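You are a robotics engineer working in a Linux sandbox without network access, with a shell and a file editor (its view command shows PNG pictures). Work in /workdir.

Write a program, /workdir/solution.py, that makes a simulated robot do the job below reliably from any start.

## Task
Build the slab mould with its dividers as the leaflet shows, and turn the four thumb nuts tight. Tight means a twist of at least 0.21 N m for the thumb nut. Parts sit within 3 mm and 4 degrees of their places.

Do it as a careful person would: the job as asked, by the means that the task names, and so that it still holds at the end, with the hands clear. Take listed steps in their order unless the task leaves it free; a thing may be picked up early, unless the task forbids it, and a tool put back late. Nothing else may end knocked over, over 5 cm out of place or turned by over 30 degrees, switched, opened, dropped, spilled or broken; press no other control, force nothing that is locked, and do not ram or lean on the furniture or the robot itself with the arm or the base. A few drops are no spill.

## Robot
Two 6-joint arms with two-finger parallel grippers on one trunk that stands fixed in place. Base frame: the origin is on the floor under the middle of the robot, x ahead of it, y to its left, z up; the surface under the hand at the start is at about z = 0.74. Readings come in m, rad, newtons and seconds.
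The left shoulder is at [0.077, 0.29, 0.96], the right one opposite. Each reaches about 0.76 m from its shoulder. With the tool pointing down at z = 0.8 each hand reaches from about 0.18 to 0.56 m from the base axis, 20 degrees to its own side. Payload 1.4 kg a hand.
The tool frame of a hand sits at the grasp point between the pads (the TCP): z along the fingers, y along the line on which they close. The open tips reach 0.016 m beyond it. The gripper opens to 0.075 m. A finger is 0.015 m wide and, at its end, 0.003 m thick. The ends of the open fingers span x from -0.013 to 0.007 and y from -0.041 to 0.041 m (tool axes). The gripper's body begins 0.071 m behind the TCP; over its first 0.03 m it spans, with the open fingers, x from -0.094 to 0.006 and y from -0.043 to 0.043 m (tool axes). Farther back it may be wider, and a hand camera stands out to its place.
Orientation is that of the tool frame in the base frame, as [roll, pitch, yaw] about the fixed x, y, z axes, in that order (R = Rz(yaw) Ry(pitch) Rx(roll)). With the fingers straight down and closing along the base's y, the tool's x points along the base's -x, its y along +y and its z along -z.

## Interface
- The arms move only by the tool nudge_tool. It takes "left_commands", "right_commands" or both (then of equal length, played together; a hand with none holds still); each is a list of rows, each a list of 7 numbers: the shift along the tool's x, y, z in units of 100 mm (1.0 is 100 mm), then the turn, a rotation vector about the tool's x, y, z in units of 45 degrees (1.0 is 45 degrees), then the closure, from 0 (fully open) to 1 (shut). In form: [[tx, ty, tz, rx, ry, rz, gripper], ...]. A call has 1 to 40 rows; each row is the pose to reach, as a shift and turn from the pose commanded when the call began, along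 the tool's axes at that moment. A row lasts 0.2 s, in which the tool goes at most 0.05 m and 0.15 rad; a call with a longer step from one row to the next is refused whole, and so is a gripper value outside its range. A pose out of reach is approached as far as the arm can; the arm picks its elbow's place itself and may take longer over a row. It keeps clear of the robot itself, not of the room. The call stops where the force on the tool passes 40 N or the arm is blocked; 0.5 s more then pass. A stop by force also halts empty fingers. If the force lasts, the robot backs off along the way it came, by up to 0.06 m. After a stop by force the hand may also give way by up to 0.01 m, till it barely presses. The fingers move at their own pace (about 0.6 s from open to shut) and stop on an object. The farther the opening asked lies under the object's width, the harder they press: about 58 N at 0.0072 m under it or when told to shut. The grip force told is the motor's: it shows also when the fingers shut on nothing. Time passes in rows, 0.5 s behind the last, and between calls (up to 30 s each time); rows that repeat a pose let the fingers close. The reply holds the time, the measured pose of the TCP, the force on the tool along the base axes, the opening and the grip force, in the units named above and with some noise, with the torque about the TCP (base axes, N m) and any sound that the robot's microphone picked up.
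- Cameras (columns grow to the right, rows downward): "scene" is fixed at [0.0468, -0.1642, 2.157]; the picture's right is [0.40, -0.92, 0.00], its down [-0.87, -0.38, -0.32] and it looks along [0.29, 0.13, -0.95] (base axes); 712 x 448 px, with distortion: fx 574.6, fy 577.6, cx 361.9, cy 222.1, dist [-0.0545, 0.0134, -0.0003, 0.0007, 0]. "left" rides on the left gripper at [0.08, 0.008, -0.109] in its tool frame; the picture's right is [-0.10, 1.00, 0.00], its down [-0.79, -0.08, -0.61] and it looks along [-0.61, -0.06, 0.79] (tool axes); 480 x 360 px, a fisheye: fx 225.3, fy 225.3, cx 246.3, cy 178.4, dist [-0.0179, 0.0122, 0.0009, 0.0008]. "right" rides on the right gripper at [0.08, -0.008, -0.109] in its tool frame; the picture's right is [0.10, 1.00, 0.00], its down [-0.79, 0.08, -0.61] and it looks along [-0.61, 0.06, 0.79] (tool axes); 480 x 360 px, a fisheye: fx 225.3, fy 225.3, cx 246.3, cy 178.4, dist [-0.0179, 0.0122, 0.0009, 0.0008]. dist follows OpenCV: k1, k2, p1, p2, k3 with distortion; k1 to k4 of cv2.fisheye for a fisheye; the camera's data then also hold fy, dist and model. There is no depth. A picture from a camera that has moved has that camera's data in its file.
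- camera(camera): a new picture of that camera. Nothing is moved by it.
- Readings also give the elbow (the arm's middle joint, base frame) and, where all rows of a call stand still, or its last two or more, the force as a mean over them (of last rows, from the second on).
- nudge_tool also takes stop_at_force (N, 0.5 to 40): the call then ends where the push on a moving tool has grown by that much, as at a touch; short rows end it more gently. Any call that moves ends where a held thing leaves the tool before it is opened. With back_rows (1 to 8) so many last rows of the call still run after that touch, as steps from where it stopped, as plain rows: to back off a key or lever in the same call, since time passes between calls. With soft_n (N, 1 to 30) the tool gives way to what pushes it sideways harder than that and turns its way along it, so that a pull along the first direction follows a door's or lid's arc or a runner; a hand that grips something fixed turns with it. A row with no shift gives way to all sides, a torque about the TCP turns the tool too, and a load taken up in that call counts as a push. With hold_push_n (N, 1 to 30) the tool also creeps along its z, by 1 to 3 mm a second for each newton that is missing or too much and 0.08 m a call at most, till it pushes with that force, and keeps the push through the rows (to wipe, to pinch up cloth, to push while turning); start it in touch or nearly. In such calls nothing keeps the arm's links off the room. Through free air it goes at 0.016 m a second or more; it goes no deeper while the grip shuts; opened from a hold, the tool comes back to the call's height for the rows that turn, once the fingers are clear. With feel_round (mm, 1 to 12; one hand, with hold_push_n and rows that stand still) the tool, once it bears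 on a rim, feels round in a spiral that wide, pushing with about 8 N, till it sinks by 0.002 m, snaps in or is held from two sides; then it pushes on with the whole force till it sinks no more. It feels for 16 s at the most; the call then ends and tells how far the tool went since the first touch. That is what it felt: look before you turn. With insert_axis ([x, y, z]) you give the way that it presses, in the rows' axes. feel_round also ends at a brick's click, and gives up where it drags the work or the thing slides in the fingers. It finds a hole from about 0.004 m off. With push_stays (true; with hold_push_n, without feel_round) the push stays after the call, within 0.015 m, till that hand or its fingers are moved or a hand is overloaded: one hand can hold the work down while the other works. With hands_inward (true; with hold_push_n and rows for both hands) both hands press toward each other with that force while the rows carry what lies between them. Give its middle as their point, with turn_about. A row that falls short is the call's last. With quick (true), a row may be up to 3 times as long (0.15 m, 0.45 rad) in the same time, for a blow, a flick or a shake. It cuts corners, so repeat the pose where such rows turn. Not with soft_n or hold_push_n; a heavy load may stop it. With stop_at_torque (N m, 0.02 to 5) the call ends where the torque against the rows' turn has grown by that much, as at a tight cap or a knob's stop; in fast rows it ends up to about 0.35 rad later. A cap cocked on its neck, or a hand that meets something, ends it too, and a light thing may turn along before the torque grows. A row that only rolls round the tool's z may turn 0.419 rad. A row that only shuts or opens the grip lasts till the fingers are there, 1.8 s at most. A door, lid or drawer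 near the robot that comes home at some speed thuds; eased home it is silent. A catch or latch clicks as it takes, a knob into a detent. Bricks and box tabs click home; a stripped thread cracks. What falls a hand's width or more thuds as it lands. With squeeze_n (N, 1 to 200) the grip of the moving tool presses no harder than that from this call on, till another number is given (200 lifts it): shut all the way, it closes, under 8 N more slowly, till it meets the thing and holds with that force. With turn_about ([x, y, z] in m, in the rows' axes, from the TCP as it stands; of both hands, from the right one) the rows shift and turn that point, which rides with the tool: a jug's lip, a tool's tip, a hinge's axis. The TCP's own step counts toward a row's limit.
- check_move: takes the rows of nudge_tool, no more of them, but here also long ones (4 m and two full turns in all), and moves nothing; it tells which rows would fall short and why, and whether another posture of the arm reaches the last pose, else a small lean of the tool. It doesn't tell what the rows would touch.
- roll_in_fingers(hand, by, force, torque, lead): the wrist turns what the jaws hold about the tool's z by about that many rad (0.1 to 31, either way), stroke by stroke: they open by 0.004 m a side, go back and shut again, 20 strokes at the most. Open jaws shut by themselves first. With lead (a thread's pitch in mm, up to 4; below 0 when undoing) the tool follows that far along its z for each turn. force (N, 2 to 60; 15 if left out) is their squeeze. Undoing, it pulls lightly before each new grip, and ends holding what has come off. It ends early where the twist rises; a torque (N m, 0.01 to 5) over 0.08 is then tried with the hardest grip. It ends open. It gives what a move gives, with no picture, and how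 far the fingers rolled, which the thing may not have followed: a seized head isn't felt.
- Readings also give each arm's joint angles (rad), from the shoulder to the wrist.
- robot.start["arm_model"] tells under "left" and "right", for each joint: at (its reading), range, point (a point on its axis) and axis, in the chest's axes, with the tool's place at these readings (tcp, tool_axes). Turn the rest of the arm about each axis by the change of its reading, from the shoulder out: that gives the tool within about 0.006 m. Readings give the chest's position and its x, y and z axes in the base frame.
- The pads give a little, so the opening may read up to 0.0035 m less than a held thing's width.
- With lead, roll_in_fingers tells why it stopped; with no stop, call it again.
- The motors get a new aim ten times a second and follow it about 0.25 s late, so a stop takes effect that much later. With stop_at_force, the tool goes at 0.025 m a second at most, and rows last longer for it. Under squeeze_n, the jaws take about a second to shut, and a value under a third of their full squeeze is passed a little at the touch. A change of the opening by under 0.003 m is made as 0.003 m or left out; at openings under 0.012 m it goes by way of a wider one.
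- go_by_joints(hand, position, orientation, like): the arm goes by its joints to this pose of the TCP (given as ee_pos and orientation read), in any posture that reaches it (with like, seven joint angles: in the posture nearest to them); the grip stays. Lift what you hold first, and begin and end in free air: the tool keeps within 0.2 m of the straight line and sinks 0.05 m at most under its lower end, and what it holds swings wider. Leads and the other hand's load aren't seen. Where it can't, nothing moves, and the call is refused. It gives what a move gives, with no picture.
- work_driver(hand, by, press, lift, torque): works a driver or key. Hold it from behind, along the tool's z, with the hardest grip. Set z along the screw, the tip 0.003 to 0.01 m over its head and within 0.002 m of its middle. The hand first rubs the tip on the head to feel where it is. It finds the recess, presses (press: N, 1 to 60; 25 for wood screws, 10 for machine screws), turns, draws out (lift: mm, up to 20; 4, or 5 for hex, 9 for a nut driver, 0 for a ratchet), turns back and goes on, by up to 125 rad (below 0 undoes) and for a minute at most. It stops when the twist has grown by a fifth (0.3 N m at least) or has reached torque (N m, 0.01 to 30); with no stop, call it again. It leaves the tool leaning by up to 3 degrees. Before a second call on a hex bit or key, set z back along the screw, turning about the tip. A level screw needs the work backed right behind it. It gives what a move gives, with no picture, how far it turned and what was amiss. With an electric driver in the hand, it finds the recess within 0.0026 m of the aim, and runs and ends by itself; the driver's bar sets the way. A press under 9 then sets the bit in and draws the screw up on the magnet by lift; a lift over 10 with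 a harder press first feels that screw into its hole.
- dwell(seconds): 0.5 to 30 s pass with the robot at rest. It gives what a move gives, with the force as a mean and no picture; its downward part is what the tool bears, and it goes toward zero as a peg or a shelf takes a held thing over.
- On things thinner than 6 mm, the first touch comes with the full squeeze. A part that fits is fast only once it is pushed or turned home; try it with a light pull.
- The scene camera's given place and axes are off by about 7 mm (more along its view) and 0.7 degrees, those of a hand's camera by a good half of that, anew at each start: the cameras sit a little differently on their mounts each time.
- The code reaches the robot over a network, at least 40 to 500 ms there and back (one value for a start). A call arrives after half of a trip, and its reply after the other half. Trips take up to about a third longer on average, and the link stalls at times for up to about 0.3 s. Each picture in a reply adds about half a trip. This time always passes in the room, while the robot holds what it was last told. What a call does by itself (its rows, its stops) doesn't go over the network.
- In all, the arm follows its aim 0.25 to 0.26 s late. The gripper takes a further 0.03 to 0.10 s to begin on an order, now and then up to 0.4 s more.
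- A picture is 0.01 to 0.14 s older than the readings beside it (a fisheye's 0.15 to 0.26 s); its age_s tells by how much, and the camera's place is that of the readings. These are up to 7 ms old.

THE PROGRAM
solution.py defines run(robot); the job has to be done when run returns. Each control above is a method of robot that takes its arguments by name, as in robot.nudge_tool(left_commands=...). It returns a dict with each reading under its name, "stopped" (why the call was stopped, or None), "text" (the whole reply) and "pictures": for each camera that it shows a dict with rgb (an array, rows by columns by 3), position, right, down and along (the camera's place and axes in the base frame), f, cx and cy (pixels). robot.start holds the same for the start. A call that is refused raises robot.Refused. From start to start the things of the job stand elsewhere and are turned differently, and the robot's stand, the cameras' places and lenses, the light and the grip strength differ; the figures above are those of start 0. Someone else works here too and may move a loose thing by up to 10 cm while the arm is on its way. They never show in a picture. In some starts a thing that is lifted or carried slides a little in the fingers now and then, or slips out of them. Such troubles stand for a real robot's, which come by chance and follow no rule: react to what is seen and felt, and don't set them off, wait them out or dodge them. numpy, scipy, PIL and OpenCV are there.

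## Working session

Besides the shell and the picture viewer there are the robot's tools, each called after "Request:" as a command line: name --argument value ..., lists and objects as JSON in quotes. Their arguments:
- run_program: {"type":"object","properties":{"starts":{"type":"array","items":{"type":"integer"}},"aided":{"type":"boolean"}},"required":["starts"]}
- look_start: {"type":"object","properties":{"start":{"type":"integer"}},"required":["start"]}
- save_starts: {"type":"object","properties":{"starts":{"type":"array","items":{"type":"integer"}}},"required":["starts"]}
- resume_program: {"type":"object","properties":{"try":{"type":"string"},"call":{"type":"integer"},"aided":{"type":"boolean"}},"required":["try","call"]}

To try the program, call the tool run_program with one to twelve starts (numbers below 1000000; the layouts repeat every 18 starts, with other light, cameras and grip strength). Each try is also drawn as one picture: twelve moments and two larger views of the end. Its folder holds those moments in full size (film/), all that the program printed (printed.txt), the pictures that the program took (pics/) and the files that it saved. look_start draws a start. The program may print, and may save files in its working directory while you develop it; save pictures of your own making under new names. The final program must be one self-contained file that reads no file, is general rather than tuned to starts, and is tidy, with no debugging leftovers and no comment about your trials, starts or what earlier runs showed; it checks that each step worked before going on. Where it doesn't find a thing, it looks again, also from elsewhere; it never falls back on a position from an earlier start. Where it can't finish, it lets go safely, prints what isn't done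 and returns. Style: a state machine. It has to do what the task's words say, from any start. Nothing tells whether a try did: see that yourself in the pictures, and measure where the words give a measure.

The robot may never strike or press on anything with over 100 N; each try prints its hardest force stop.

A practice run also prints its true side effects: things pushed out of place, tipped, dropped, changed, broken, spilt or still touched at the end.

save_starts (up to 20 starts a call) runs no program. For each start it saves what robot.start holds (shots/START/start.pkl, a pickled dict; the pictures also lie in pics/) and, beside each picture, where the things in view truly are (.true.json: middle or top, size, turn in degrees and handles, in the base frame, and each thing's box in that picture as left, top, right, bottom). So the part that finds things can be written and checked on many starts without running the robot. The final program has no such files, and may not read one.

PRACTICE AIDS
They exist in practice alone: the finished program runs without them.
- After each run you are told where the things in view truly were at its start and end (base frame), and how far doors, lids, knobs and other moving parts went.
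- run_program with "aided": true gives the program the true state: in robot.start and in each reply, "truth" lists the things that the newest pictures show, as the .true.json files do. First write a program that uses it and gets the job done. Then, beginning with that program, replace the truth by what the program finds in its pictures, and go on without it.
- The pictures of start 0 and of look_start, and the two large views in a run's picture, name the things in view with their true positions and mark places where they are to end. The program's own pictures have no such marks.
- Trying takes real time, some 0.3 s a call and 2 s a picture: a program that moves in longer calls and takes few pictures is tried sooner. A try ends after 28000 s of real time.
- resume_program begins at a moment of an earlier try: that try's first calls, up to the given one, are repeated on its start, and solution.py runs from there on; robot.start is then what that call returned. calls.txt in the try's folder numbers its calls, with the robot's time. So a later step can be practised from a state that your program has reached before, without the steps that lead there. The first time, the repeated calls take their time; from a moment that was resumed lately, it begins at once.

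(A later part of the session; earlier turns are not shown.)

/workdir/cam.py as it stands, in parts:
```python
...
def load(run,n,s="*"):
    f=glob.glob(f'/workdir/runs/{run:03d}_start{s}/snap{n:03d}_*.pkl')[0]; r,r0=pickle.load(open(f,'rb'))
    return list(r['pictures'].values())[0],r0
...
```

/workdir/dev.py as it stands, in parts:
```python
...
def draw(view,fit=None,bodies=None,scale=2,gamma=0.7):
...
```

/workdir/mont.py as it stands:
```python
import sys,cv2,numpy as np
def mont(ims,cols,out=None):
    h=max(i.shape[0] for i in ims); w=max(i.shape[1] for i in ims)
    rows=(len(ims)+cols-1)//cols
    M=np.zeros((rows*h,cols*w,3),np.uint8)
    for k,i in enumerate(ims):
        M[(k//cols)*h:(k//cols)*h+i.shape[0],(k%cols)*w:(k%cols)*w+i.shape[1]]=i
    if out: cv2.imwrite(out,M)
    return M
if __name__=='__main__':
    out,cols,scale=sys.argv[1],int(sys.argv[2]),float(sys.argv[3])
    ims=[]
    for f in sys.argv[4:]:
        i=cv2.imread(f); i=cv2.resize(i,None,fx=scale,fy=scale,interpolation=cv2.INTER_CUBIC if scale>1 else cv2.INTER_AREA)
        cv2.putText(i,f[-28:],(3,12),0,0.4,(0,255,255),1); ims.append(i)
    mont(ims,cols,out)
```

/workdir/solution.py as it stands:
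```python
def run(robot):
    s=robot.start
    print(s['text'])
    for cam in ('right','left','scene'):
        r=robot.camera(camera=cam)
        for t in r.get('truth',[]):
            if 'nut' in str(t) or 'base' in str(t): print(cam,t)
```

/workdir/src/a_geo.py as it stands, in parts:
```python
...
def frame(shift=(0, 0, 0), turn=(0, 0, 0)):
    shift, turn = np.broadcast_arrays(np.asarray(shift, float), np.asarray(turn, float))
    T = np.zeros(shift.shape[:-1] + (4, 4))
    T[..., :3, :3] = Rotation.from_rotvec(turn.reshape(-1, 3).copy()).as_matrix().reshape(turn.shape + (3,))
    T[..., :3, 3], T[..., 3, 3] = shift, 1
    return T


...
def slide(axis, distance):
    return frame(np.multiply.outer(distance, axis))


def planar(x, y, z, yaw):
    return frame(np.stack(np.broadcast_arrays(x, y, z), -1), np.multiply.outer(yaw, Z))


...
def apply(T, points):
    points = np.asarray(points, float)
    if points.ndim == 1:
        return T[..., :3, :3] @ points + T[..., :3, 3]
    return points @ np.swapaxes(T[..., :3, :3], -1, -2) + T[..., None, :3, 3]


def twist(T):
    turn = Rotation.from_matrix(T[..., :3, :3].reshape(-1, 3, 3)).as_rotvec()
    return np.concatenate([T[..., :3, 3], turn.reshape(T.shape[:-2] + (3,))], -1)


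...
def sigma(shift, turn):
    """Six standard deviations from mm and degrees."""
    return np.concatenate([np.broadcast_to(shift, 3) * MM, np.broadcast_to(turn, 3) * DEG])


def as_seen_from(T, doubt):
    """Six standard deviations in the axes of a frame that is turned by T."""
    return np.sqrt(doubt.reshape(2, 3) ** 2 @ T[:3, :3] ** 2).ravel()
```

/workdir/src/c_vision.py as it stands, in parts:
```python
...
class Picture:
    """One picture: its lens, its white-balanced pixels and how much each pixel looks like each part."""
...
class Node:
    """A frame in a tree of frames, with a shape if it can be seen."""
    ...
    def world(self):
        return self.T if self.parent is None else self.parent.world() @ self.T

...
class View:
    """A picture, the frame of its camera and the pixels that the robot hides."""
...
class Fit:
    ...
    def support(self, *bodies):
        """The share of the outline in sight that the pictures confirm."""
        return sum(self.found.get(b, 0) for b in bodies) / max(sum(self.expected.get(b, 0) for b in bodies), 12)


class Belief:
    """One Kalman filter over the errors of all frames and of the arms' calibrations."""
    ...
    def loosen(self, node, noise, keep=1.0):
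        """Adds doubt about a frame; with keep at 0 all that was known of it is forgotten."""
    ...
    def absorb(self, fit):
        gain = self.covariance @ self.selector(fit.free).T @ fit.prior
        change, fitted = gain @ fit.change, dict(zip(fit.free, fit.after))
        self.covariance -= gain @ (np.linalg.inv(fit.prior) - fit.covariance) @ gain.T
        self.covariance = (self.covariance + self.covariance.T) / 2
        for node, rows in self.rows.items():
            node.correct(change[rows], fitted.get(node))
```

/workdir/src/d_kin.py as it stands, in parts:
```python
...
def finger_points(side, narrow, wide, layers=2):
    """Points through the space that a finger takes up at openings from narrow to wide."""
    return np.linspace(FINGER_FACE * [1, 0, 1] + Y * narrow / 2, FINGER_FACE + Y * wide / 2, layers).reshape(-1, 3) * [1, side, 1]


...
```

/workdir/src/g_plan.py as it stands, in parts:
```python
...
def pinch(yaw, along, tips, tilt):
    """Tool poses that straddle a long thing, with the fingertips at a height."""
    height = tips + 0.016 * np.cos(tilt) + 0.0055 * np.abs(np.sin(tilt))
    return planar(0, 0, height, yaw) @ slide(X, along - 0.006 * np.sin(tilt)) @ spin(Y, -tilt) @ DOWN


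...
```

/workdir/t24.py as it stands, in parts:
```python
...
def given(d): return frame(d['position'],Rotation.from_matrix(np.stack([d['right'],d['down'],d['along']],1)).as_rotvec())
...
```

Request:
resume_program --try "040_start228" --call 841 --aided true

```text
start 228: the program ran to its end; ended at 1446 s after 3 calls; force stops 0; side effects: sl nut3 is still touched; picture: runs/041_start228/film.png
truly, at the start (base frame, m): slab mould base middle [0.507, -0.114, 0.784], turned -90.0 degrees; grooved end wall middle [0.556, 0.137, 0.762], turned -83.0 degrees; side wall middle [0.416, -0.377, 0.768], turned -91.0 degrees; long divider middle [0.506, -0.378, 0.768], turned -91.0 degrees; clamp bar middle [0.639, -0.104, 0.746], turned -89.0 degrees; grooved end wall middle [0.653, 0.136, 0.762], turned -100.0 degrees; side wall middle [0.461, -0.377, 0.768], turned -91.0 degrees; long divider middle [0.551, -0.378, 0.768], turned -91.0 degrees; clamp bar middle [0.678, -0.1, 0.746], turned -90.0 degrees; short divider middle [0.424, 0.216, 0.768], turned 0.0 degrees; short divider middle [0.424, 0.176, 0.768], turned 0.0 degrees; short divider middle [0.424, 0.136, 0.768], turned 0.0 degrees; short divider middle [0.424, 0.096, 0.768], turned 0.0 degrees; thumb nut middle [0.365, -0.075, 0.748], turned -151.0 degrees; thumb nut middle [0.333, -0.14, 0.748], turned -12.0 degrees; thumb nut middle [0.346, -0.203, 0.748], turned -23.0 degrees
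truly, at the end (base frame, m): slab mould base middle [0.398, -0.076, 0.784], turned -90.0 degrees; grooved end wall middle [0.399, 0.034, 0.778], turned 0.0 degrees; side wall middle [0.324, -0.075, 0.778], turned 90.0 degrees; long divider middle [0.375, -0.076, 0.778], turned 90.0 degrees; clamp bar middle [0.472, -0.076, 0.807], turned -90.0 degrees; grooved end wall middle [0.399, -0.186, 0.778], turned 180.0 degrees; side wall middle [0.473, -0.076, 0.778], turned 90.0 degrees; long divider middle [0.423, -0.076, 0.778], turned -90.0 degrees; clamp bar middle [0.325, -0.077, 0.807], turned -90.0 degrees; short divider middle [0.399, -0.016, 0.778], turned 0.0 degrees; short divider middle [0.399, -0.056, 0.778], turned 0.0 degrees; short divider middle [0.399, -0.096, 0.778], turned 0.0 degrees; short divider middle [0.399, -0.136, 0.778], turned 0.0 degrees; thumb nut middle [0.472, -0.188, 0.821], turned 15.0 degrees; thumb nut middle [0.324, 0.036, 0.821], turned 77.0 degrees; thumb nut middle [0.324, -0.188, 0.821], turned 146.0 degrees
38, 3.126]
left_wrist_force: [-0.1, -0.2, -0.3]
left_ft_torque: [0.01, 0.0, 0.03]
left_gripper_width: 0.0561
left_gripper_force: 0.0
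left_joint angles: [-0.093, 0.112, 0.0, 1.677, 1.388, 1.583, -0.108]
left_elbow: [0.109, 0.305, 1.222]
right_ee_pos: [0.4824, 0.0329, 0.8363]
right_orientation: [3.133, 0.696, -2.613]
right_wrist_force: [-1.1, -1.3, 6.1]
right_ft_torque: [-0.08, 0.06, 0.0]
right_gripper_width: 0.0267
right_gripper_force: 58.6
right_joint angles: [0.686, 0.71, 0.0, 1.557, 0.185, 1.663, 0.122]
right_elbow: [0.2089, -0.1781, 1.16]
right joints allow a turn about the tool's z of: [1.92, -2.094]
chest position: [-0.0001, 0.0002, 0.9601]
chest axes: [[1.0, 0.0, 0.0001], [0.0, 1.0, 0.0], [-0.0001, 0.0, 1.0]]
right {'name': 'slab mould base', 'centre': [0.398, -0.076, 0.784], 'size': [0.262, 0.19, 0.089], 'yaw': -90.0, 'tilt': 0, 'foot_top_z': [0.74, 0.829]}
right {'name': 'thumb nut', 'centre': [0.472, -0.188, 0.821], 'size': [0.028, 0.028, 0.016], 'yaw': 15.0, 'tilt': 0, 'foot_top_z': [0.813, 0.829]}
right {'name': 'thumb nut', 'centre': [0.324, 0.036, 0.821], 'size': [0.028, 0.028, 0.016], 'yaw': 77.0, 'tilt': 0, 'foot_top_z': [0.813, 0.829]}
right {'name': 'thumb nut', 'centre': [0.324, -0.188, 0.821], 'size': [0.028, 0.028, 0.016], 'yaw': 146.0, 'tilt': 0, 'foot_top_z': [0.813, 0.829]}
left {'name': 'slab mould base', 'centre': [0.398, -0.076, 0.784], 'size': [0.262, 0.19, 0.089], 'yaw': -90.0, 'tilt': 0, 'foot_top_z': [0.74, 0.829]}
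left {'name': 'thumb nut', 'centre': [0.472, -0.188, 0.821], 'size': [0.028, 0.028, 0.016], 'yaw': 15.0, 'tilt': 0, 'foot_top_z': [0.813, 0.829]}
left {'name': 'thumb nut', 'centre': [0.324, 0.036, 0.821], 'size': [0.028, 0.028, 0.016], 'yaw': 77.0, 'tilt': 0, 'foot_top_z': [0.813, 0.829]}
left {'name': 'thumb nut', 'centre': [0.324, -0.188, 0.821], 'size': [0.028, 0.028, 0.016], 'yaw': 146.0, 'tilt': 0, 'foot_top_z': [0.813, 0.829]}
scene {'name': 'slab mould base', 'centre': [0.398, -0.076, 0.784], 'size': [0.262, 0.19, 0.089], 'yaw': -90.0, 'tilt': 0, 'foot_top_z': [0.74, 0.829]}
scene {'name': 'thumb nut', 'centre': [0.472, -0.188, 0.821], 'size': [0.028, 0.028, 0.016], 'yaw': 15.0, 'tilt': 0, 'foot_top_z': [0.813, 0.829]}
scene {'name': 'thumb nut', 'centre': [0.324, 0.036, 0.821], 'size': [0.028, 0.028, 0.016], 'yaw': 77.0, 'tilt': 0, 'foot_top_z': [0.813, 0.829]}
scene {'name': 'thumb nut', 'centre': [0.324, -0.188, 0.821], 'size': [0.028, 0.028, 0.016], 'yaw': 146.0, 'tilt': 0, 'foot_top_z': [0.813, 0.829]}
```

```bash
cd /workdir && cp good_039.py solution.py; head -c 900 runs/041_start228/printed.txt; ls runs/041_start228/pics | tail; python3 - <<'E'
import cv2,glob,numpy as np
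from mont import mont
f=sorted(glob.glob('runs/041_start228/pics/*right.png'))[-1]
ims=[]
for n in ['runs/040_start228/pics/889_right.png','runs/040_start228/pics/898_right.png',f]:
    im=cv2.imread(n)[80:220,190:320]; im=((im/255.)**0.55*255).astype('u1'); im=cv2.resize(im,None,fx=4,fy=4,interpolation=cv2.INTER_CUBIC); cv2.putText(im,n[-14:],(5,20),0,0.6,(0,255,255),2); ims.append(im)
for c in ('left','scene'):
    n=sorted(glob.glob(f'runs/041_start228/pics/*{c}.png'))[-1]; im=cv2.imread(n)
    im=im[180:320,0:130] if c=='left' else im[110:250,290:420]
    im=((im/255.)**0.55*255).astype('u1'); ims.append(cv2.resize(im,None,fx=4,fy=4,interpolation=cv2.INTER_CUBIC))
cv2.imwrite('v/a.png',mont(ims,3))
E
```

```text
t: 1445.8
left_ee_pos: [0.3075, 0.3296, 0.9893]
left_orientation: [3.133, -0.038, 3.126]
left_wrist_force: [-0.1, -0.2, -0.3]
left_ft_torque: [0.01, 0.0, 0.03]
left_gripper_width: 0.0561
left_gripper_force: 0.0
left_joint angles: [-0.093, 0.112, 0.0, 1.677, 1.388, 1.583, -0.108]
left_elbow: [0.109, 0.305, 1.222]
right_ee_pos: [0.4824, 0.0329, 0.8363]
right_orientation: [3.133, 0.696, -2.613]
right_wrist_force: [-1.1, -1.3, 6.1]
right_ft_torque: [-0.08, 0.06, 0.0]
right_gripper_width: 0.0267
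right_gripper_force: 58.6
right_joint angles: [0.686, 0.71, 0.0, 1.557, 0.185, 1.663, 0.122]
right_elbow: [0.2089, -0.1781, 1.16]
right joints allow a turn about the tool's z of: [1.92, -2.094]
chest position: [-0.0001, 0.0002, 0.9601]
chest axes: [[1.0, 0.0, 0.0001], [0.0, 1.0, 0.0], [-0.0001, 0.0, 1.0]]
right {'name': 'slab mould base', 'centre': [0.398, -0.076, 0.784], 'size': [0.262, 0.19, 0.089],903_right.json
903_right.png
904_left.json
904_left.png
905_scene.json
905_scene.png
```

View /workdir/v/a.png

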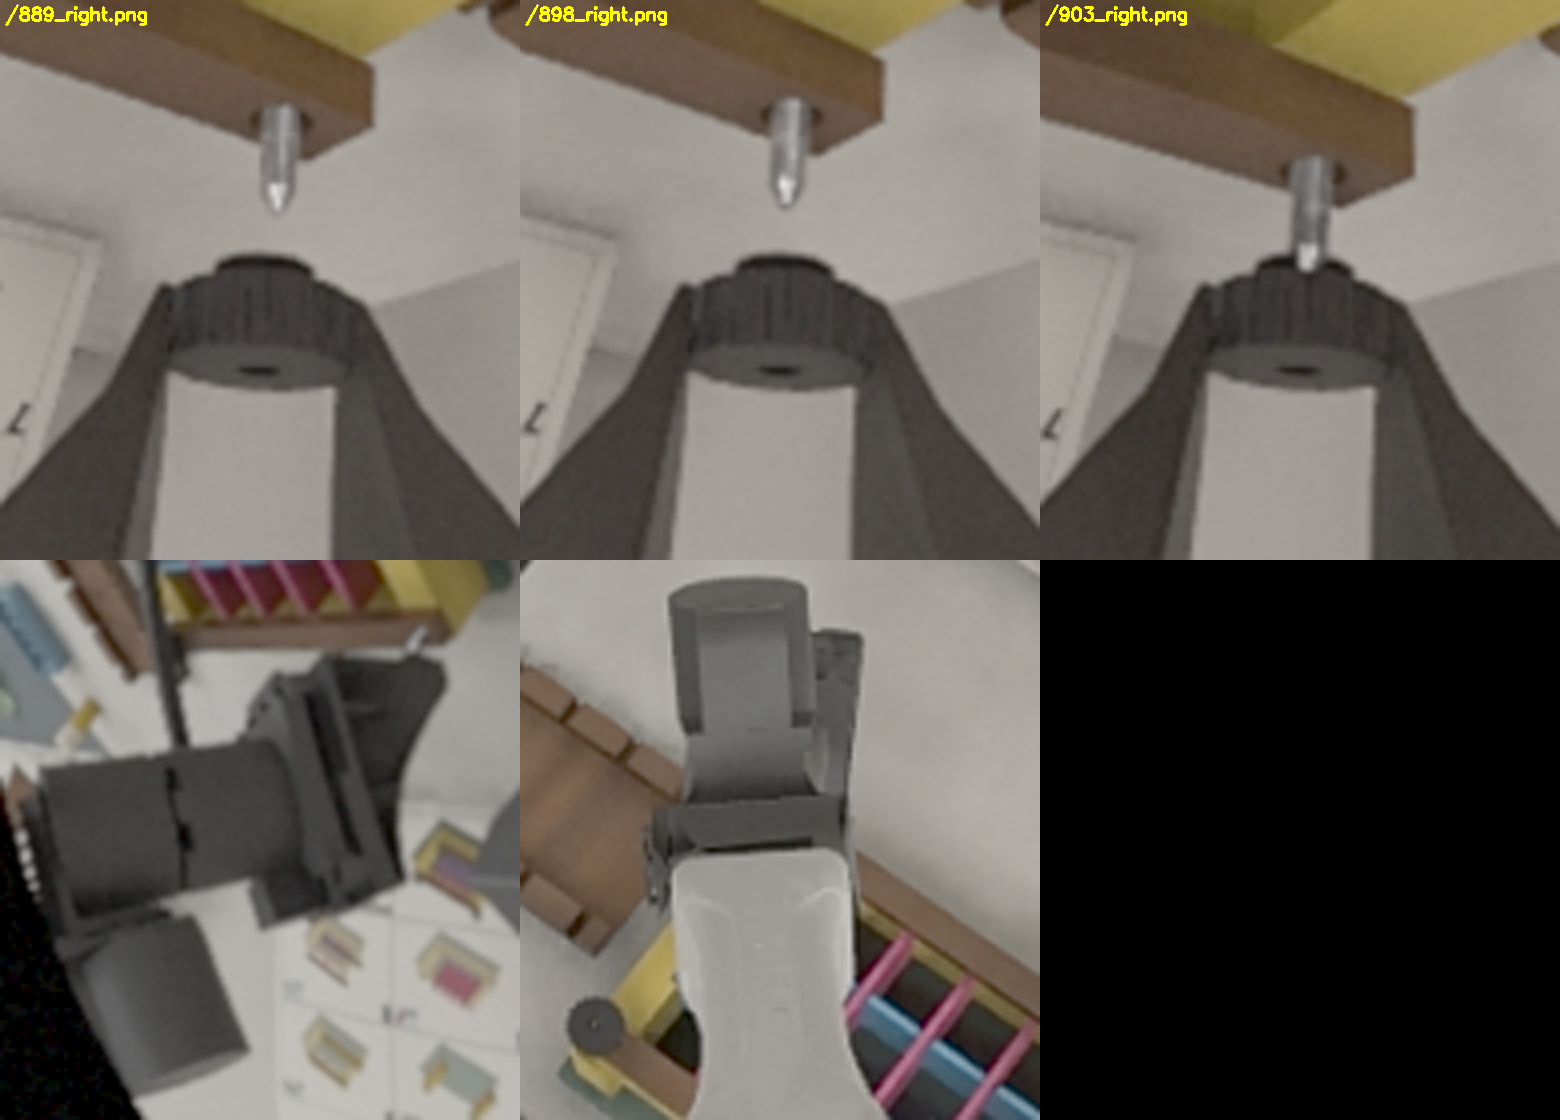

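```bash
cd /workdir && cat src/c_vision.py && sed -n 1,166p src/b_shapes.py | grep -n "def make_nut" -A14
```

```text
# ---------------------------------------------------------------- pictures

LENS_CIRCLE = 246
# How far from the model's edges those of the picture are sought, in pixels, round by round.
NEAR_SEARCH = (12, 8, 5, 3, 2.5)
WIDE_SEARCH = (24, 16) + NEAR_SEARCH


class Picture:
    """One picture: its lens, its white-balanced pixels and how much each pixel looks like each part."""

    def __init__(self, data, white=None):
        self.f = np.array([data["f"], data["fy"]])
        self.centre = np.array([data["cx"], data["cy"]])
        self.dist = np.array(data["dist"], float)
        self.fisheye = data["model"] == "fisheye"
        axes = np.stack([data["right"], data["down"], data["along"]], 1)
        self.given = frame(data["position"], Rotation.from_matrix(axes).as_rotvec())
        rgb = data["rgb"].astype(np.float32) + 1
        self.size = np.array(rgb.shape[1::-1])
        self.white = self.find_white(rgb, white)
        self.rgb = cv2.GaussianBlur(rgb, (0, 0), 0.5) / self.white
        self.maps = {}

    @staticmethod
    def find_white(rgb, known):
        pixels = cv2.GaussianBlur(rgb, (0, 0), 1.5)[::3, ::3].reshape(-1, 3)
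        level = pixels.mean(1)
        cast = np.log(pixels / (1 if known is None else known))
        grey = (np.abs(cast - cast[:, 1:2]).max(1) < (0.45 if known is None else 0.12)) & (level > 15)
        grey &= level >= np.percentile(level[grey], 70 if known is None else 85)
        white = np.median(pixels[grey], 0)
        return white if known is None else (known * white.mean() / known.mean()).astype(np.float32)

    def looks(self, colour):
        """For each pixel, from 0 to 1, whether it has this colour."""
        if not self.maps:
            r, g, b = cv2.split(cv2.GaussianBlur(self.rgb, (0, 0), 0.7))
            total = r + g + b + 0.02
            red, warm, level = (r - g) / total, (r + g - 2 * b) / total, total / 3
            self.maps = {
                "green": ramp(-red, 0.025, 0.055) * ramp(warm - 1.1 * red, -0.08, -0.02),
                "yellow": ramp(warm, 0.16, 0.34) * ramp(0.27 * warm - red, 0.0, 0.04),
                "blue": ramp(-warm, 0.12, 0.26) * ramp(1.4 * red - warm, -0.02, 0.05),
                "pink": ramp(red, 0.09, 0.2) * ramp(red - 1.1 * warm, -0.02, 0.06),
                "brown": (ramp(red, 0.035, 0.075) * ramp(warm - red, 0.0, 0.06) * ramp(red - 0.2 * warm, 0.0, 0.03)
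                          * ramp(-level, -0.7, -0.55)),
                "any": ramp(np.hypot(1.6 * red, 0.6 * warm), 0.06, 0.11) * ramp(level, 0.1, 0.2),
                "black": ramp(-level, -0.55, -0.38) * ramp(-np.hypot(1.6 * red, 0.6 * warm), -0.15, -0.08)}
        return self.maps[colour]

    def project(self, points):
        x, y, z = np.moveaxis(points, -1, 0)
        k = self.dist
        if self.fisheye:
            r = np.maximum(np.hypot(x, y), 1e-12)
            angle = np.arctan2(r, z)
            t = np.minimum(angle, 1.5) ** 2
            scale = angle * (1 + t * (k[0] + t * (k[1] + t * (k[2] + t * k[3])))) / r
            flat = np.stack([x * scale, y * scale], -1)
        else:
            x, y = x / np.maximum(z, 1e-3), y / np.maximum(z, 1e-3)
            t = x * x + y * y
            scale = 1 + t * (k[0] + t * (k[1] + t * k[4]))
            flat = np.stack([x * scale + 2 * k[2] * x * y + k[3] * (t + 2 * x * x),
                             y * scale + 2 * k[3] * x * y + k[2] * (t + 2 * y * y)], -1)
        return flat * self.f + self.centre

    def rays(self, pixels):
        pixels = np.asarray(pixels, float)
        flat = (pixels - self.centre) / self.f
        for _ in range(6):
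            if self.fisheye:
                angle = np.maximum(norm(flat), 1e-9)[..., None]
                ray = np.concatenate([flat * np.sin(angle) / angle, np.cos(angle)], -1)
            else:
                ray = unit(np.concatenate([flat, np.ones_like(flat[..., :1])], -1))
            flat = flat + (pixels - self.project(ray)) / self.f
        return ray

    def inside(self, pixels, border=3):
        ok = np.all((pixels > border) & (pixels < self.size - 1 - border), -1)
        return ok & (norm(pixels - self.centre) < LENS_CIRCLE - border) if self.fisheye else ok


def sample(image, pixels):
    pixels = np.asarray(pixels, np.float32)
    if pixels.ndim == 2:
        return sample(image, pixels[:, None])[:, 0]
    if not len(pixels):
        return np.zeros(pixels.shape[:2] + image.shape[2:], image.dtype)
    return cv2.remap(image, pixels[..., 0], pixels[..., 1], cv2.INTER_LINEAR, borderMode=cv2.BORDER_REPLICATE)


# ---------------------------------------------------------------- fitting models to pictures

class Node:
    """A frame in a tree of frames, with a shape if it can be seen."""

    def __init__(self, T, parent=None, shape=None):
        self.T, self.parent, self.shape = T, parent, shape

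    def world(self):
        return self.T if self.parent is None else self.parent.world() @ self.T

    def chain(self):
        return [self] + (self.parent.chain() if self.parent else [])

    def is_loose(self):
        """Whether it is the base, or a part that is not built into it."""
        return self.shape not in RACK_LOADS and not (self.parent and self.parent.shape is BASE)

    def attach(self, parent):
        T = self.world()
        self.parent, self.T = parent, T if parent is None else inv(parent.world()) @ T

    def sensitivity(self):
        return np.eye(6)

    def correct(self, change, fitted=None):
        self.T = self.T @ untwist(change) if fitted is None else fitted


class View:
    """A picture, the frame of its camera and the pixels that the robot hides."""

    def __init__(self, picture, camera, pieces=()):
        self.picture, self.camera = picture, camera
        hidden = np.zeros(picture.rgb.shape[:2], np.uint8)
        for piece in pieces:
            points = apply(inv(camera.world()), piece)
            points = points[points[:, 2] > 0.005]
            if len(points) > 2:
                cv2.fillConvexPoly(hidden, cv2.convexHull(picture.project(points).clip(-2e3, 2e3).astype(np.int32)), 1)
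        self.hidden = cv2.dilate(hidden, np.ones((7, 7), np.uint8))

    def pixels(self, points):
        return self.picture.project(apply(inv(self.camera.world()), points))

    def clear(self, pixels, border=3):
        return self.picture.inside(pixels, border) & (sample(self.hidden, pixels) == 0)


def first_hit(eye, points, bodies):
    """Along the lines from the eye to the points: the share of the way at which a body is met, and which."""
    share, which = np.full(len(points), np.inf), np.full(len(points), -1)
    rays = points - eye
    along = unit(rays)
    for i, body in enumerate(bodies):
        T, boxes = body.world(), body.shape.boxes
        to_middle = apply(T, body.shape.middle) - eye
        near = np.flatnonzero(to_middle @ to_middle - (along @ to_middle) ** 2 < norm(body.shape.size) ** 2 / 4)
        local = rays[near] @ T[:3, :3]
        slope = (1 / np.where(np.abs(local) < 1e-9, 1e-9, local))[:, None]
        rel = boxes - apply(inv(T), eye)
        a, b = rel[:, 0] * slope, rel[:, 1] * slope
        enter, leave = np.minimum(a, b).max(-1), np.maximum(a, b).min(-1)
        enter = np.where((enter < leave) & (enter > 0), enter, np.inf).min(1)
        closer = enter < share[near]
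        share[near[closer]], which[near[closer]] = enter[closer], i
    return share, which


def visible_edges(view, body, bodies, creases=True):
    """The body's edge points in sight: place in the body, pixel, outward normal, and whether its colour ends there."""
    shape = body.shape
    camera = view.camera.world()
    T = inv(camera) @ body.world()
    points = apply(T, shape.points)
    sight = unit(points)
    normal_a, normal_b = shape.face_a @ T[:3, :3].T, shape.face_b @ T[:3, :3].T
    a, b = -np.sum(normal_a * sight, 1), -np.sum(normal_b * sight, 1)
    outline = (a > 0) != (b > 0)
    crease = (a > 0.1) & (b > 0.1) & (np.sum(normal_a * normal_b, 1) < 0.8) & creases
    pixels = view.picture.project(points)
    keep = np.flatnonzero((outline | crease) & (points[:, 2] > 0.01) & view.clear(pixels))
    points, pixels, outline, sight = points[keep], pixels[keep], outline[keep], sight[keep]
    tangent = shape.tangent[keep] @ T[:3, :3].T
    side = unit(np.cross(tangent, sight))
    side *= np.sign(np.sum(side * (normal_a + normal_b)[keep], 1))[:, None]
    run = view.picture.project(points + tangent * MM) - pixels
    normal = unit(run[:, ::-1] * [1, -1])
    normal *= np.sign(np.sum(normal * (view.picture.project(points + side * MM) - pixels), 1))[:, None]
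    distance = norm(points)
    step = side * (2 * distance / view.picture.f[0])[:, None]
    share, which = first_hit(camera[:3, 3], apply(camera, np.vstack([points, points + step])), bodies)
    n = len(points)
    slack = np.where(outline, 1.0, 1.5) * 2 * MM / distance
    seen = (share[:n] > 1 - slack) & (norm(run) > 0.12) & ~(outline & (share[n:] < 1 - 2 * slack))
    colours = np.array([other.shape.colour for other in bodies] + [""])
    border = outline & (colours[which[n:]] != shape.colour)
    seen &= border | creases
    return shape.points[keep][seen], pixels[seen], normal[seen], border[seen]


def find_edges(view, colour, pixels, normal, border, reach):
    """How far along each normal the picture shows the edge, in pixels, and how clearly (0 to 1)."""
    step = 0.5 if reach <= 6 else 1.0
    pad = int(3 / step)
    offsets = np.arange(-int(reach / step) - pad, int(reach / step) + pad + 1) * step
    line = pixels[:, None] + offsets[:, None] * normal[:, None]
    across = normal[:, None, ::-1] * [1.2, -1.2]
    rgb = sum(sample(view.picture.rgb, line + k * across) for k in (-1, 0, 1)) / 3
    match = sum(sample(view.picture.looks(colour), line + k * across) for k in (-1, 0, 1)) / 3
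    clear = view.clear(line, 1)

    def at(values, shift):
        k = pad + int(round(shift / step))
        return values[:, k:k + len(offsets) - 2 * pad]

    slope = norm(at(rgb, 1) - at(rgb, -1))
    contrast = slope / (norm(at(rgb, 0)) + 0.25)
    inner, outer = np.max([at(match, k) for k in (-3, -2, -1)], 0), np.min([at(match, k) for k in (1, 2, 3)], 0)
    gate = np.where(border[:, None], inner * (1 - 0.9 * outer), inner * at(match, 2))
    peak = np.zeros_like(slope, bool)
    peak[:, 1:-1] = (slope[:, 1:-1] >= slope[:, :-2]) & (slope[:, 1:-1] > slope[:, 2:])
    quality = peak * gate * ramp(contrast, 0.035, 0.12) * at(clear, -2) * at(clear, 2)
    offsets = offsets[pad:-pad]
    best = np.argmax(quality * (0.25 + np.minimum(contrast, 0.5)) * np.exp(-(offsets / reach) ** 2), 1)
    rows, k = np.arange(len(best)), np.clip(best, 1, len(offsets) - 2)
    left, mid, right = slope[rows, k - 1], slope[rows, k], slope[rows, k + 1]
    fine = np.clip(0.5 * (right - left) / np.maximum(2 * mid - left - right, 1e-6), -0.5, 0.5)
    return offsets[k] + fine * step, quality[rows, best] * np.where(border, 1.0, 0.5)


class Marks:
    """Where one picture shows the edges of one body."""

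    def __init__(self, view, body, bodies, reach):
        self.view, self.body = view, body
        self.points, pixels, self.normal, self.border = visible_edges(view, body, bodies, creases=reach <= 4)
        offset, self.quality = find_edges(view, body.shape.colour, pixels, self.normal, self.border, reach)
        self.target = pixels + offset[:, None] * self.normal

    def errors(self):
        return np.sum((self.target - self.view.pixels(apply(self.body.world(), self.points))) * self.normal, 1)

    def agree(self):
        return (self.quality > np.where(self.border, 0.3, 0.15)) & (np.abs(self.errors()) < 1.0)


class Fit:
    """Moves the free frames until the edges of the watched bodies lie on the edges in the pictures."""

    def __init__(self, pairs, bodies, free, covariance, reaches=NEAR_SEARCH, guess=None):
        self.free, self.before = free, [node.T for node in free]
        self.prior = np.linalg.inv(covariance)
        for node, T in (guess or {}).items():
            node.T = T
        for reach in reaches:
            self.marks = [Marks(view, body, bodies, reach) for view, body in pairs]
            for scale in (reach / 2, reach / 4, reach / 6):
                self.solve(max(scale, 0.5))
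        self.after = [node.T for node in free]
        self.expected, self.found, self.details, self.all_details = ({body: 0 for _, body in pairs} for _ in range(4))
        for marks in self.marks:
            agree = marks.agree()
            self.expected[marks.body] += int(marks.border.sum())
            self.found[marks.body] += int(np.sum(agree & marks.border))
            self.details[marks.body] += int(agree.sum())
            self.all_details[marks.body] += len(agree)
        self.change = self.moves()
        self.surprise = np.sqrt(self.change @ self.prior @ self.change)
        for node, T in zip(free, self.before):
            node.T = T

    def moves(self):
        return twist(inv(np.array(self.before)) @ np.array([node.T for node in self.free])).ravel()

    def solve(self, scale):
        H, g = self.prior.copy(), -self.prior @ self.moves()
        for marks in self.marks:
            seer, seen = marks.view.camera.chain(), marks.body.chain()
            signs = [(node in seen) - (node in seer) for node in self.free]
            if not len(marks.points) or not any(signs):
                continue
            world = apply(marks.body.world(), marks.points)
            pixels = marks.view.pixels(world + np.vstack([np.zeros(3), np.eye(3) * 1e-5])[:, None])
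            error = np.sum((marks.target - pixels[0]) * marks.normal, 1)
            gradient = np.sum((pixels[1:] - pixels[0]) * marks.normal, -1).T / 1e-5
            J, columns = [], []
            for i in np.flatnonzero(signs):
                T = self.free[i].world()
                local = signs[i] * gradient @ T[:3, :3]
                J += [local, np.cross(apply(inv(T), world), local)]
                columns += range(6 * i, 6 * i + 6)
            J = np.hstack(J)
            weighted = J * (marks.quality / (1 + (error / scale) ** 2) ** 2 / max(scale, 1.0) ** 2)[:, None]
            H[np.ix_(columns, columns)] += weighted.T @ J
            g[columns] += weighted.T @ error
        self.covariance = np.linalg.inv(H)
        for node, change in zip(self.free, (self.covariance @ g).reshape(-1, 6)):
            node.T = node.T @ untwist(change)

    def support(self, *bodies):
        """The share of the outline in sight that the pictures confirm."""
        return sum(self.found.get(b, 0) for b in bodies) / max(sum(self.expected.get(b, 0) for b in bodies), 12)


class Belief:
    """One Kalman filter over the errors of all frames and of the arms' calibrations."""

    def __init__(self):
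        self.covariance, self.rows = np.zeros((0, 0)), {}

    def loosen(self, node, noise, keep=1.0):
        """Adds doubt about a frame; with keep at 0 all that was known of it is forgotten."""
        if node not in self.rows:
            self.rows[node] = slice(len(self.covariance), len(self.covariance) + len(noise))
            self.covariance = np.pad(self.covariance, (0, len(noise)))
        rows = self.rows[node]
        self.covariance[:, rows] *= keep
        self.covariance.T[:, rows] *= keep
        self.covariance[rows, rows] += np.diag(noise ** 2)

    def selector(self, nodes):
        A = np.zeros((6 * len(nodes), len(self.covariance)))
        for i, node in enumerate(nodes):
            A[6 * i:6 * i + 6, self.rows[node]] = node.sensitivity()
        return A

    def pin(self, node):
        """A new frame that stays where this one is now, and shares its errors."""
        chain, steps = node.chain(), untwist(np.eye(6) * 1e-6)
        offsets = [inv(link.world()) @ node.world() for link in chain]
        A = np.hstack([twist(inv(T) @ steps @ T).T / 1e-6 for T in offsets]) @ self.selector(chain)
        A = np.vstack([np.eye(len(self.covariance)), A])
        pinned = Node(node.world())
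        self.rows[pinned] = slice(len(A) - 6, len(A))
        self.covariance = A @ self.covariance @ A.T
        self.loosen(pinned, sigma(0.1, 0.02))
        return pinned

    def fit(self, pairs, bodies, **options):
        chains = [node for view, body in pairs for node in view.camera.chain() + body.chain()]
        free = [node for node in self.rows if node in chains]
        A = self.selector(free)
        return Fit(pairs, bodies, free, A @ self.covariance @ A.T + 1e-11 * np.eye(len(A)), **options)

    def absorb(self, fit):
        gain = self.covariance @ self.selector(fit.free).T @ fit.prior
        change, fitted = gain @ fit.change, dict(zip(fit.free, fit.after))
        self.covariance -= gain @ (np.linalg.inv(fit.prior) - fit.covariance) @ gain.T
        self.covariance = (self.covariance + self.covariance.T) / 2
        for node, rows in self.rows.items():
            node.correct(change[rows], fitted.get(node))
137:def make_nut():
138-    shape = Shape("thumb nut", "black", [(-a, a, -b, b, 0, NUT_HEIGHT) for a, b in ((12.5, 5), (5, 12.5), (9.5, 9.5))])
139-    shape.prism(circle(14.2, n=28), X, Y, Z, 6, NUT_HEIGHT)
140-    return shape
141-
142-
143-def make_rack(x, y):
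144-    shape = Shape("rack", "brown", [(-x, x, -y, y, 0, 6), (-x, 16 - x, -y, y, 6, 18), (x - 16, x, -y, y, 6, 18)])
145-    outline = [(-x, 0), (x, 0), (x, 18), (x - 16, 18), (x - 16, 6), (16 - x, 6), (16 - x, 18), (-x, 18)]
146-    shape.prism(outline, X, Z, Y, -y, y)
147-    return shape
148-
149-
150-BASE, END_WALL, BAR, NUT = make_base(), make_end_wall(), make_bar(), make_nut()
151-SIDE_WALL = Shape("side wall", "yellow").block(102.5, 4, 0, HEIGHT)
```

```bash
cd /workdir && sed -n 380,439p src/g_plan.py; sed -n 1,100p src/b_shapes.py; ls runs | grep -E "start(12|30|48|138|156)$"; cat runs/040_start228/pics/898_right.json
```

```text
            some = np.flatnonzero(ease > LEEWAY)
            for i in some[np.argsort(awkward[some] + 0.1 / np.minimum(ease[some], 0.4))[:100]]:
                if self.room(arm, arm.posture(tools[:, i]), [0], [part], shy=False).min() > -0.0005:
                    return arm, inv(part.T) @ tools[:, i], swing[-1] @ part.T
        return None

    def choose_strokes(self, nut):
        """An arm, if it can be a well bent one, and tool poses in the base's frame for a stroke that tightens the nut."""
        yaws, best = np.arange(144) * -5 * DEG, (0, None, None)
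        for arm, tilt in itertools.product(self.arms, np.arange(0, 41, 8) * DEG):
            poses = frame(nut.T[:3, 3] * [1, 1, 0]) @ pinch(yaws, 0.0, (NUT_SEAT + 6.5) * MM, tilt)
            tools = self.base.world() @ poses
            q, good = arm.posture(tools), self.ease(arm, tools, 0.02) > 0.06
            good[good] = self.room(arm, q[good], (thickness(NUT), NUT_OPENING), [nut], laden=False, shy=False) > 0
            for bend in (0.8, 0.6, 0.35):
                for usable, run in itertools.groupby(range(len(yaws)), (good & (q[:, 2] > bend)).__getitem__):
                    run = list(run)
                    swing = np.abs(np.diff(q[run, :5], axis=0)).sum(0).max()
                    worth = usable * len(run) * bend ** 2 * np.exp(-2 * tilt) / (1 + swing / 2)
                    if worth > best[0] and len(run) > 6:
                        best = (worth, arm, poses[run])
        if best[1] is None:
            raise Trouble("no hand can turn the thumb nut")
        return best[1:]

    # ------------------------------------------------------------ viewpoints

    def viewpoint(self, arm, points, busy=(), facing=None, nearest=0.15, unlike=()):
        """A posture from which the camera sees the points, clear of the other arm at its busy postures and unlike other views."""
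        other = self.other(arm)
        round_about, steep, far, right, up, roll = self.random.uniform(
            (-np.pi, 0.2, nearest, -0.5, 0.1, -np.pi), (np.pi, 1.15, nearest + 0.3, 0.5, 0.55, np.pi), (8000, 6)).T
        cameras = (frame(points.mean(0)) @ spin(Z, round_about) @ spin(Y, steep) @ slide(Z, far) @ DOWN
                   @ spin(Z, roll) @ spin(Y, right) @ spin(X, -up))
        q = np.vstack([arm.aimed(), arm.posture(cameras @ inv(arm.camera.T))])
        q = q[(leeway(q) > 0.1) | (np.arange(len(q)) == 0)]
        cameras = arm.frames(q)[:, 6] @ arm.camera.T
        pixels = arm.lens.project(apply(inv(cameras), points))
        across, down = np.moveaxis(pixels - arm.lens.centre, -1, 0)
        sight = points - cameras[:, None, :3, 3]
        worth = arm.lens.inside(pixels, 22) * (np.abs(across) > 45 + 1.2 * down) / np.maximum(norm(sight), nearest)
        if facing is not None:
            worth = worth * (0.4 + np.minimum(np.abs(unit(sight) @ facing), 0.6))
        for view in unlike:
            worth = worth * (0.3 + ramp(norm(unit(sight) - unit(points - view.camera.world()[:3, 3])), 0, 0.7))
        worth = worth * (0.8 + 0.2 * np.exp(-3 * norm(q - arm.aimed())))[:, None] * np.exp(-0.08 * norm(q - arm.aimed()))[:, None]
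        limbs = [limb for posture in (busy if len(busy) else [other.q]) for limb in other.standing(posture)]
        bodies = [thing for thing in self.things if thing is not other.held] + limbs
        best = (0, None)
        for i in np.argsort(-worth.sum(1))[:500]:
            if worth[i].sum() <= best[0]:
                break
            if gaps(arm.cloud([q[i]]), limbs, 0.1).min() > 0.045 + 0.03 * min(self.restlessness, 1.5):
                score = worth[i] @ (first_hit(cameras[i, :3, 3], points, bodies)[0] > 0.96)
                if score > best[0] and self.room(arm, q[i], [arm.opening], shy=False) > 0.02:
                    best = (score, q[i])
        if best[1] is None:
            raise Trouble("there is no place to look from")
        note("viewpoint", arm.hand, round(best[0] / len(points), 2), best[1].round(2))  #dbg
        return best[1]
# ---------------------------------------------------------------- the kit (drawn in mm)

PLATE, HEIGHT, STUD_TOP, BAR_HEIGHT, NUT_HEIGHT = 16, 45, 89, 12, 16
THREAD_START, NUT_SEAT = 79, 73
STUDS = [(x, y) for x in (-112, 112) for y in (-74, 74)]
CHAMFER = 2
NUT_HEAD, NUT_WIDTH = 11 * MM * Z, 28 * MM


def circle(radius, x=0.0, y=0.0, n=20):
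    return [(x + radius * np.cos(a), y + radius * np.sin(a)) for a in np.arange(n) * 2 * np.pi / n]


def box_gap(points, low, high):
    outside = np.maximum(low - points, points - high)
    return norm(np.maximum(outside, 0)) + np.minimum(outside.max(-1), 0)


class Shape:
    """Points along a thing's edges with the normals of the faces that meet there, and boxes that fill it."""

    def __init__(self, name, colour="", boxes=()):
        self.name, self.colour = name, colour
        self.points, self.tangent, self.face_a, self.face_b = (np.zeros((0, 3)) for _ in range(4))
        self.boxes = np.zeros((0, 2, 3))
        for box in boxes:
            self.box(*box)

    def edge(self, p, q, a, b, step=3.0):
        p, q = np.array(p, float), np.array(q, float)
        n = max(1, int(norm(q - p) / step + 0.13))
        self.points = np.vstack([self.points, (p + np.outer((np.arange(n) + 0.5) / n, q - p)) * MM])
        self.tangent = np.vstack([self.tangent, np.tile(unit(q - p), (n, 1))])
        self.face_a = np.vstack([self.face_a, np.tile(unit(a), (n, 1))])
        self.face_b = np.vstack([self.face_b, np.tile(unit(b), (n, 1))])

    def prism(self, outline, u, v, w, low, high, rims=True, uprights=True):
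        """The outline runs anticlockwise in the axes u, v; it is drawn out along w."""
        corners = [a * u + b * v for a, b in outline]
        sides = list(zip(corners, corners[1:] + corners[:1]))
        out = [unit(((q - p) @ v) * u - ((q - p) @ u) * v) for p, q in sides]
        for i, (p, q) in enumerate(sides):
            if rims:
                self.edge(p + low * w, q + low * w, out[i], -w)
                self.edge(p + high * w, q + high * w, out[i], w)
            if uprights and out[i - 1] @ (q - p) < 0:
                self.edge(p + low * w, p + high * w, out[i - 1], out[i])

    def hole(self, x, y, top):
        ring = [np.array([a, b, top - 1.7]) for a, b in circle(3.3, x, y, 12)]
        for p, q in zip(ring, ring[1:] + ring[:1]):
            self.edge(p, q, Z + 0.45 * unit(np.cross(Z, q - p)), Z - 0.45 * unit(np.cross(Z, q - p)))

    def box(self, x0, x1, y0, y1, z0, z1):
        self.boxes = np.vstack([self.boxes, [np.sort([[x0, y0, z0], [x1, y1, z1]], axis=0) * MM]])
        self.low, self.high = self.boxes[:, 0].min(0), self.boxes[:, 1].max(0)
        self.middle, self.size = (self.low + self.high) / 2, self.high - self.low

    def block(self, x, y, z0, z1):
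        self.prism([(-x, -y), (x, -y), (x, y), (-x, y)], X, Y, Z, z0, z1)
        self.box(-x, x, -y, y, z0, z1)
        return self

    def filling(self, step):
        """Points that fill the box round the thing."""
        return np.stack(grid(*(np.linspace(a, b, int((b - a) / step) + 2) for a, b in zip(self.low, self.high))), 1)

    def turned(self, axis, angle):
        """A turn about the thing's middle."""
        return frame(self.middle) @ spin(axis, angle) @ frame(-self.middle)

    def core(self):
        """Points spread through the thing's material."""
        counts = np.ceil(self.size / max(norm(self.size) / 18, 0.005))
        points = self.low + self.size * np.stack(grid(*((np.arange(n) + 0.5) / n for n in counts)), 1)
        return points[box_gap(points[:, None], self.boxes[:, 0], self.boxes[:, 1]).min(1) < 0]

    def skin(self):
        """Patches that cover the box round the thing: their middles, and their normals times their areas."""
        counts, patches = np.ceil(self.size / max(norm(self.size) / 13, 0.008)), []
        for axis, sign in itertools.product(np.eye(3), (-1, 1)):
            shares = np.stack(grid(*([(sign + 1) / 2] if on else (np.arange(n) + 0.5) / n for n, on in zip(counts, axis))), 1)
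            area = self.size.prod() / (self.size @ axis) / len(shares)
            patches += [(point, sign * area * axis) for point in self.low + self.size * shares]
        return np.swapaxes(patches, 0, 1)


def make_base():
    shape = Shape("base", "green", [(-128, 128, -92, 92, 0, PLATE)]).block(131, 95, 2, 14.4)
    for x, y in STUDS:
        shape.box(x - 3, x + 3, y - 3, y + 3, PLATE, STUD_TOP)
    return shape


def make_end_wall():
    half, face, back = 88, 11.5, 6.7
    shape = Shape("end wall", "yellow", [(-half, half, -face, back, 0, HEIGHT)])
    grooves = ((74, 4.3), (24, 2.3), (-24, 2.3), (-74, 4.3))
014_start12
015_start12
027_start138
{"position": [0.3689, -0.0416, 0.8879], "right": [-0.5737, 0.8169, -0.0601], "down": [0.1707, 0.191, 0.9666], "along": [0.801, 0.5443, -0.249], "f": 225.3, "cx": 246.3, "cy": 178.4, "fy": 225.3, "dist": [-0.0179, 0.0122, 0.0009, 0.0008], "model": "fisheye", "age_s": 0.181}
```

```bash
cd /workdir && export OMP_NUM_THREADS=1 OPENBLAS_NUM_THREADS=1 && cat > t64.py <<'E'
from dev import *
def pic(path):
    j=json.load(open(path[:-3]+'json')); j['rgb']=cv2.imread(path)[...,::-1]; return j
def mould(x,y,yaw):
    base=Node(planar(x,y,TABLE,yaw*DEG),None,BASE); things=[base]
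    for shape in SEATS:
        if shape is not NUT: things+=[Node(s,base,shape) for s in SEATS[shape]]
    return base,things
white=Picture(pic('runs/040_start228/pics/000_right.png')).white
stud=np.array([0.472,0.036,0.829])
ims=[]
for f in ['040_start228/pics/882','040_start228/pics/886','040_start228/pics/889','040_start228/pics/895','040_start228/pics/898','041_start228/pics/903']:
    P=Picture(pic(f'runs/{f}_right.png'),white)
    R=np.array([[0.10,1.0,0],[-0.79,0.08,-0.61],[-0.61,0.06,0.79]]).T
    mount=frame((0.08,-0.008,-0.109),Rotation.from_matrix(R).as_rotvec())
    tool=Node(P.given@inv(mount)); cam=Node(mount,tool); B=Belief(); B.loosen(cam,sigma(3.5,0.4))
    w=0.0267
    fingers=[Node(slide(Y,s*w/2),tool,FINGER_EDGES[s]) for s in (-1,1)]
    v=View(P,cam); fit=B.fit([(v,x) for x in fingers],[],reaches=(16,12,8,5,3,2.5)); 
    if fit.support(*fingers)>0.3: B.absorb(fit)
    print(f,'fingers',round(fit.support(*fingers),2),(twist(inv(mount)@cam.T)/sigma(1,1)).round(1))
    nominal=inv(pinch(0,0.0,4*MM,40*DEG)); nut=Node(nominal,tool,NUT); B.loosen(nut,as_seen_from(nut.T,3*IN_HAND))
    fp=[finger_points(s,w,w) for s in (-1,1)]
    pieces=[apply(tool.T,p[h]) for p in fp for h in (p[:,2]>-0.014,p[:,2]<-0.013)]
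    v=View(P,cam,pieces)
    fit=B.fit([(v,nut)],[nut]); B.absorb(fit)
    print('  nut',round(fit.support(nut),2),fit.expected[nut],'vs nominal',(twist(inv(nominal)@nut.T)/sigma(1,1)).round(1))
    if '882' not in f:
        base,things=mould(0.398,-0.076,-90); B.loosen(tool,sigma(15,4))
        fit2=B.fit([(v,t) for t in things],things+[nut],reaches=(40,32)+WIDE_SEARCH); B.absorb(fit2)
        print('  mould',round(fit2.support(*things),2),{t.shape.name:n for t,n in fit2.found.items() if n},'tool err',(twist(inv(P.given@inv(mount))@tool.T)/sigma(1,1)).round(1),'nut-stud',((nut.world()[:3,3]-stud)/MM).round(1))
        fit.marks+=fit2.marks
    ims.append(draw(v,fit,scale=3)[:720,240:1140])
cv2.imwrite('v/a.png',cv2.resize(mont(ims,2),None,fx=0.8,fy=0.8,interpolation=cv2.INTER_AREA))
E
python3 t64.py
```

```text
040_start228/pics/882 fingers 0.9 [-3.  -0.6  6.4  0.2 -0.7  0.1]
  nut 0.67 8 vs nominal [-0.1  0.1  1.2  0.   0.5  0. ]
040_start228/pics/886 fingers 0.95 [-2.8 -0.6  6.9  0.2 -0.7  0.1]
  nut 0.67 8 vs nominal [0.  0.1 1.  0.  0.8 0. ]
  mould 0.76 {'end wall': 45, 'long divider': 2, 'short divider': 15, 'clamp bar': 101} tool err [-1.8  6.  -6.5  0.9 -3.2  0.1] nut-stud [-0.4 -1.  18.9]
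040_start228/pics/889 fingers 0.95 [-2.8 -0.6  6.9  0.2 -0.7  0.1]
  nut 0.67 8 vs nominal [-0.   0.   1.   0.   0.6  0. ]
  mould 0.73 {'end wall': 47, 'long divider': 3, 'short divider': 17, 'clamp bar': 100} tool err [-1.8  5.6 -6.7  0.9 -3.2  0.2] nut-stud [2.1 0.1 8.7]
040_start228/pics/895 fingers 0.95 [-2.8 -0.6  6.9  0.2 -0.7  0.1]
  nut 0.67 8 vs nominal [0.1 0.  1.  0.  0.6 0. ]
  mould 0.76 {'end wall': 42, 'long divider': 1, 'short divider': 14, 'clamp bar': 102} tool err [-1.7  6.3 -7.1  0.9 -3.3  0.2] nut-stud [-0.   0.4 19.4]
040_start228/pics/898 fingers 0.95 [-2.8 -0.6  6.9  0.2 -0.7  0.1]
  nut 0.67 8 vs nominal [-0.   0.   1.   0.   0.7  0. ]
  mould 0.72 {'end wall': 41, 'long divider': 3, 'short divider': 18, 'clamp bar': 100} tool err [-0.5  7.1 -7.2  0.9 -2.9  0. ] nut-stud [1.4 1.6 9.6]
041_start228/pics/903 fingers 0.95 [-2.8 -0.6  6.9  0.2 -0.7  0.1]
  nut 0.67 8 vs nominal [0.1 0.  1.  0.  0.8 0. ]
  mould 0.79 {'end wall': 44, 'long divider': 1, 'short divider': 18, 'clamp bar': 96} tool err [-2.3  7.3 -7.9  1.2 -3.5  0.2] nut-stud [ 7.6  5.1 -3.9]
```

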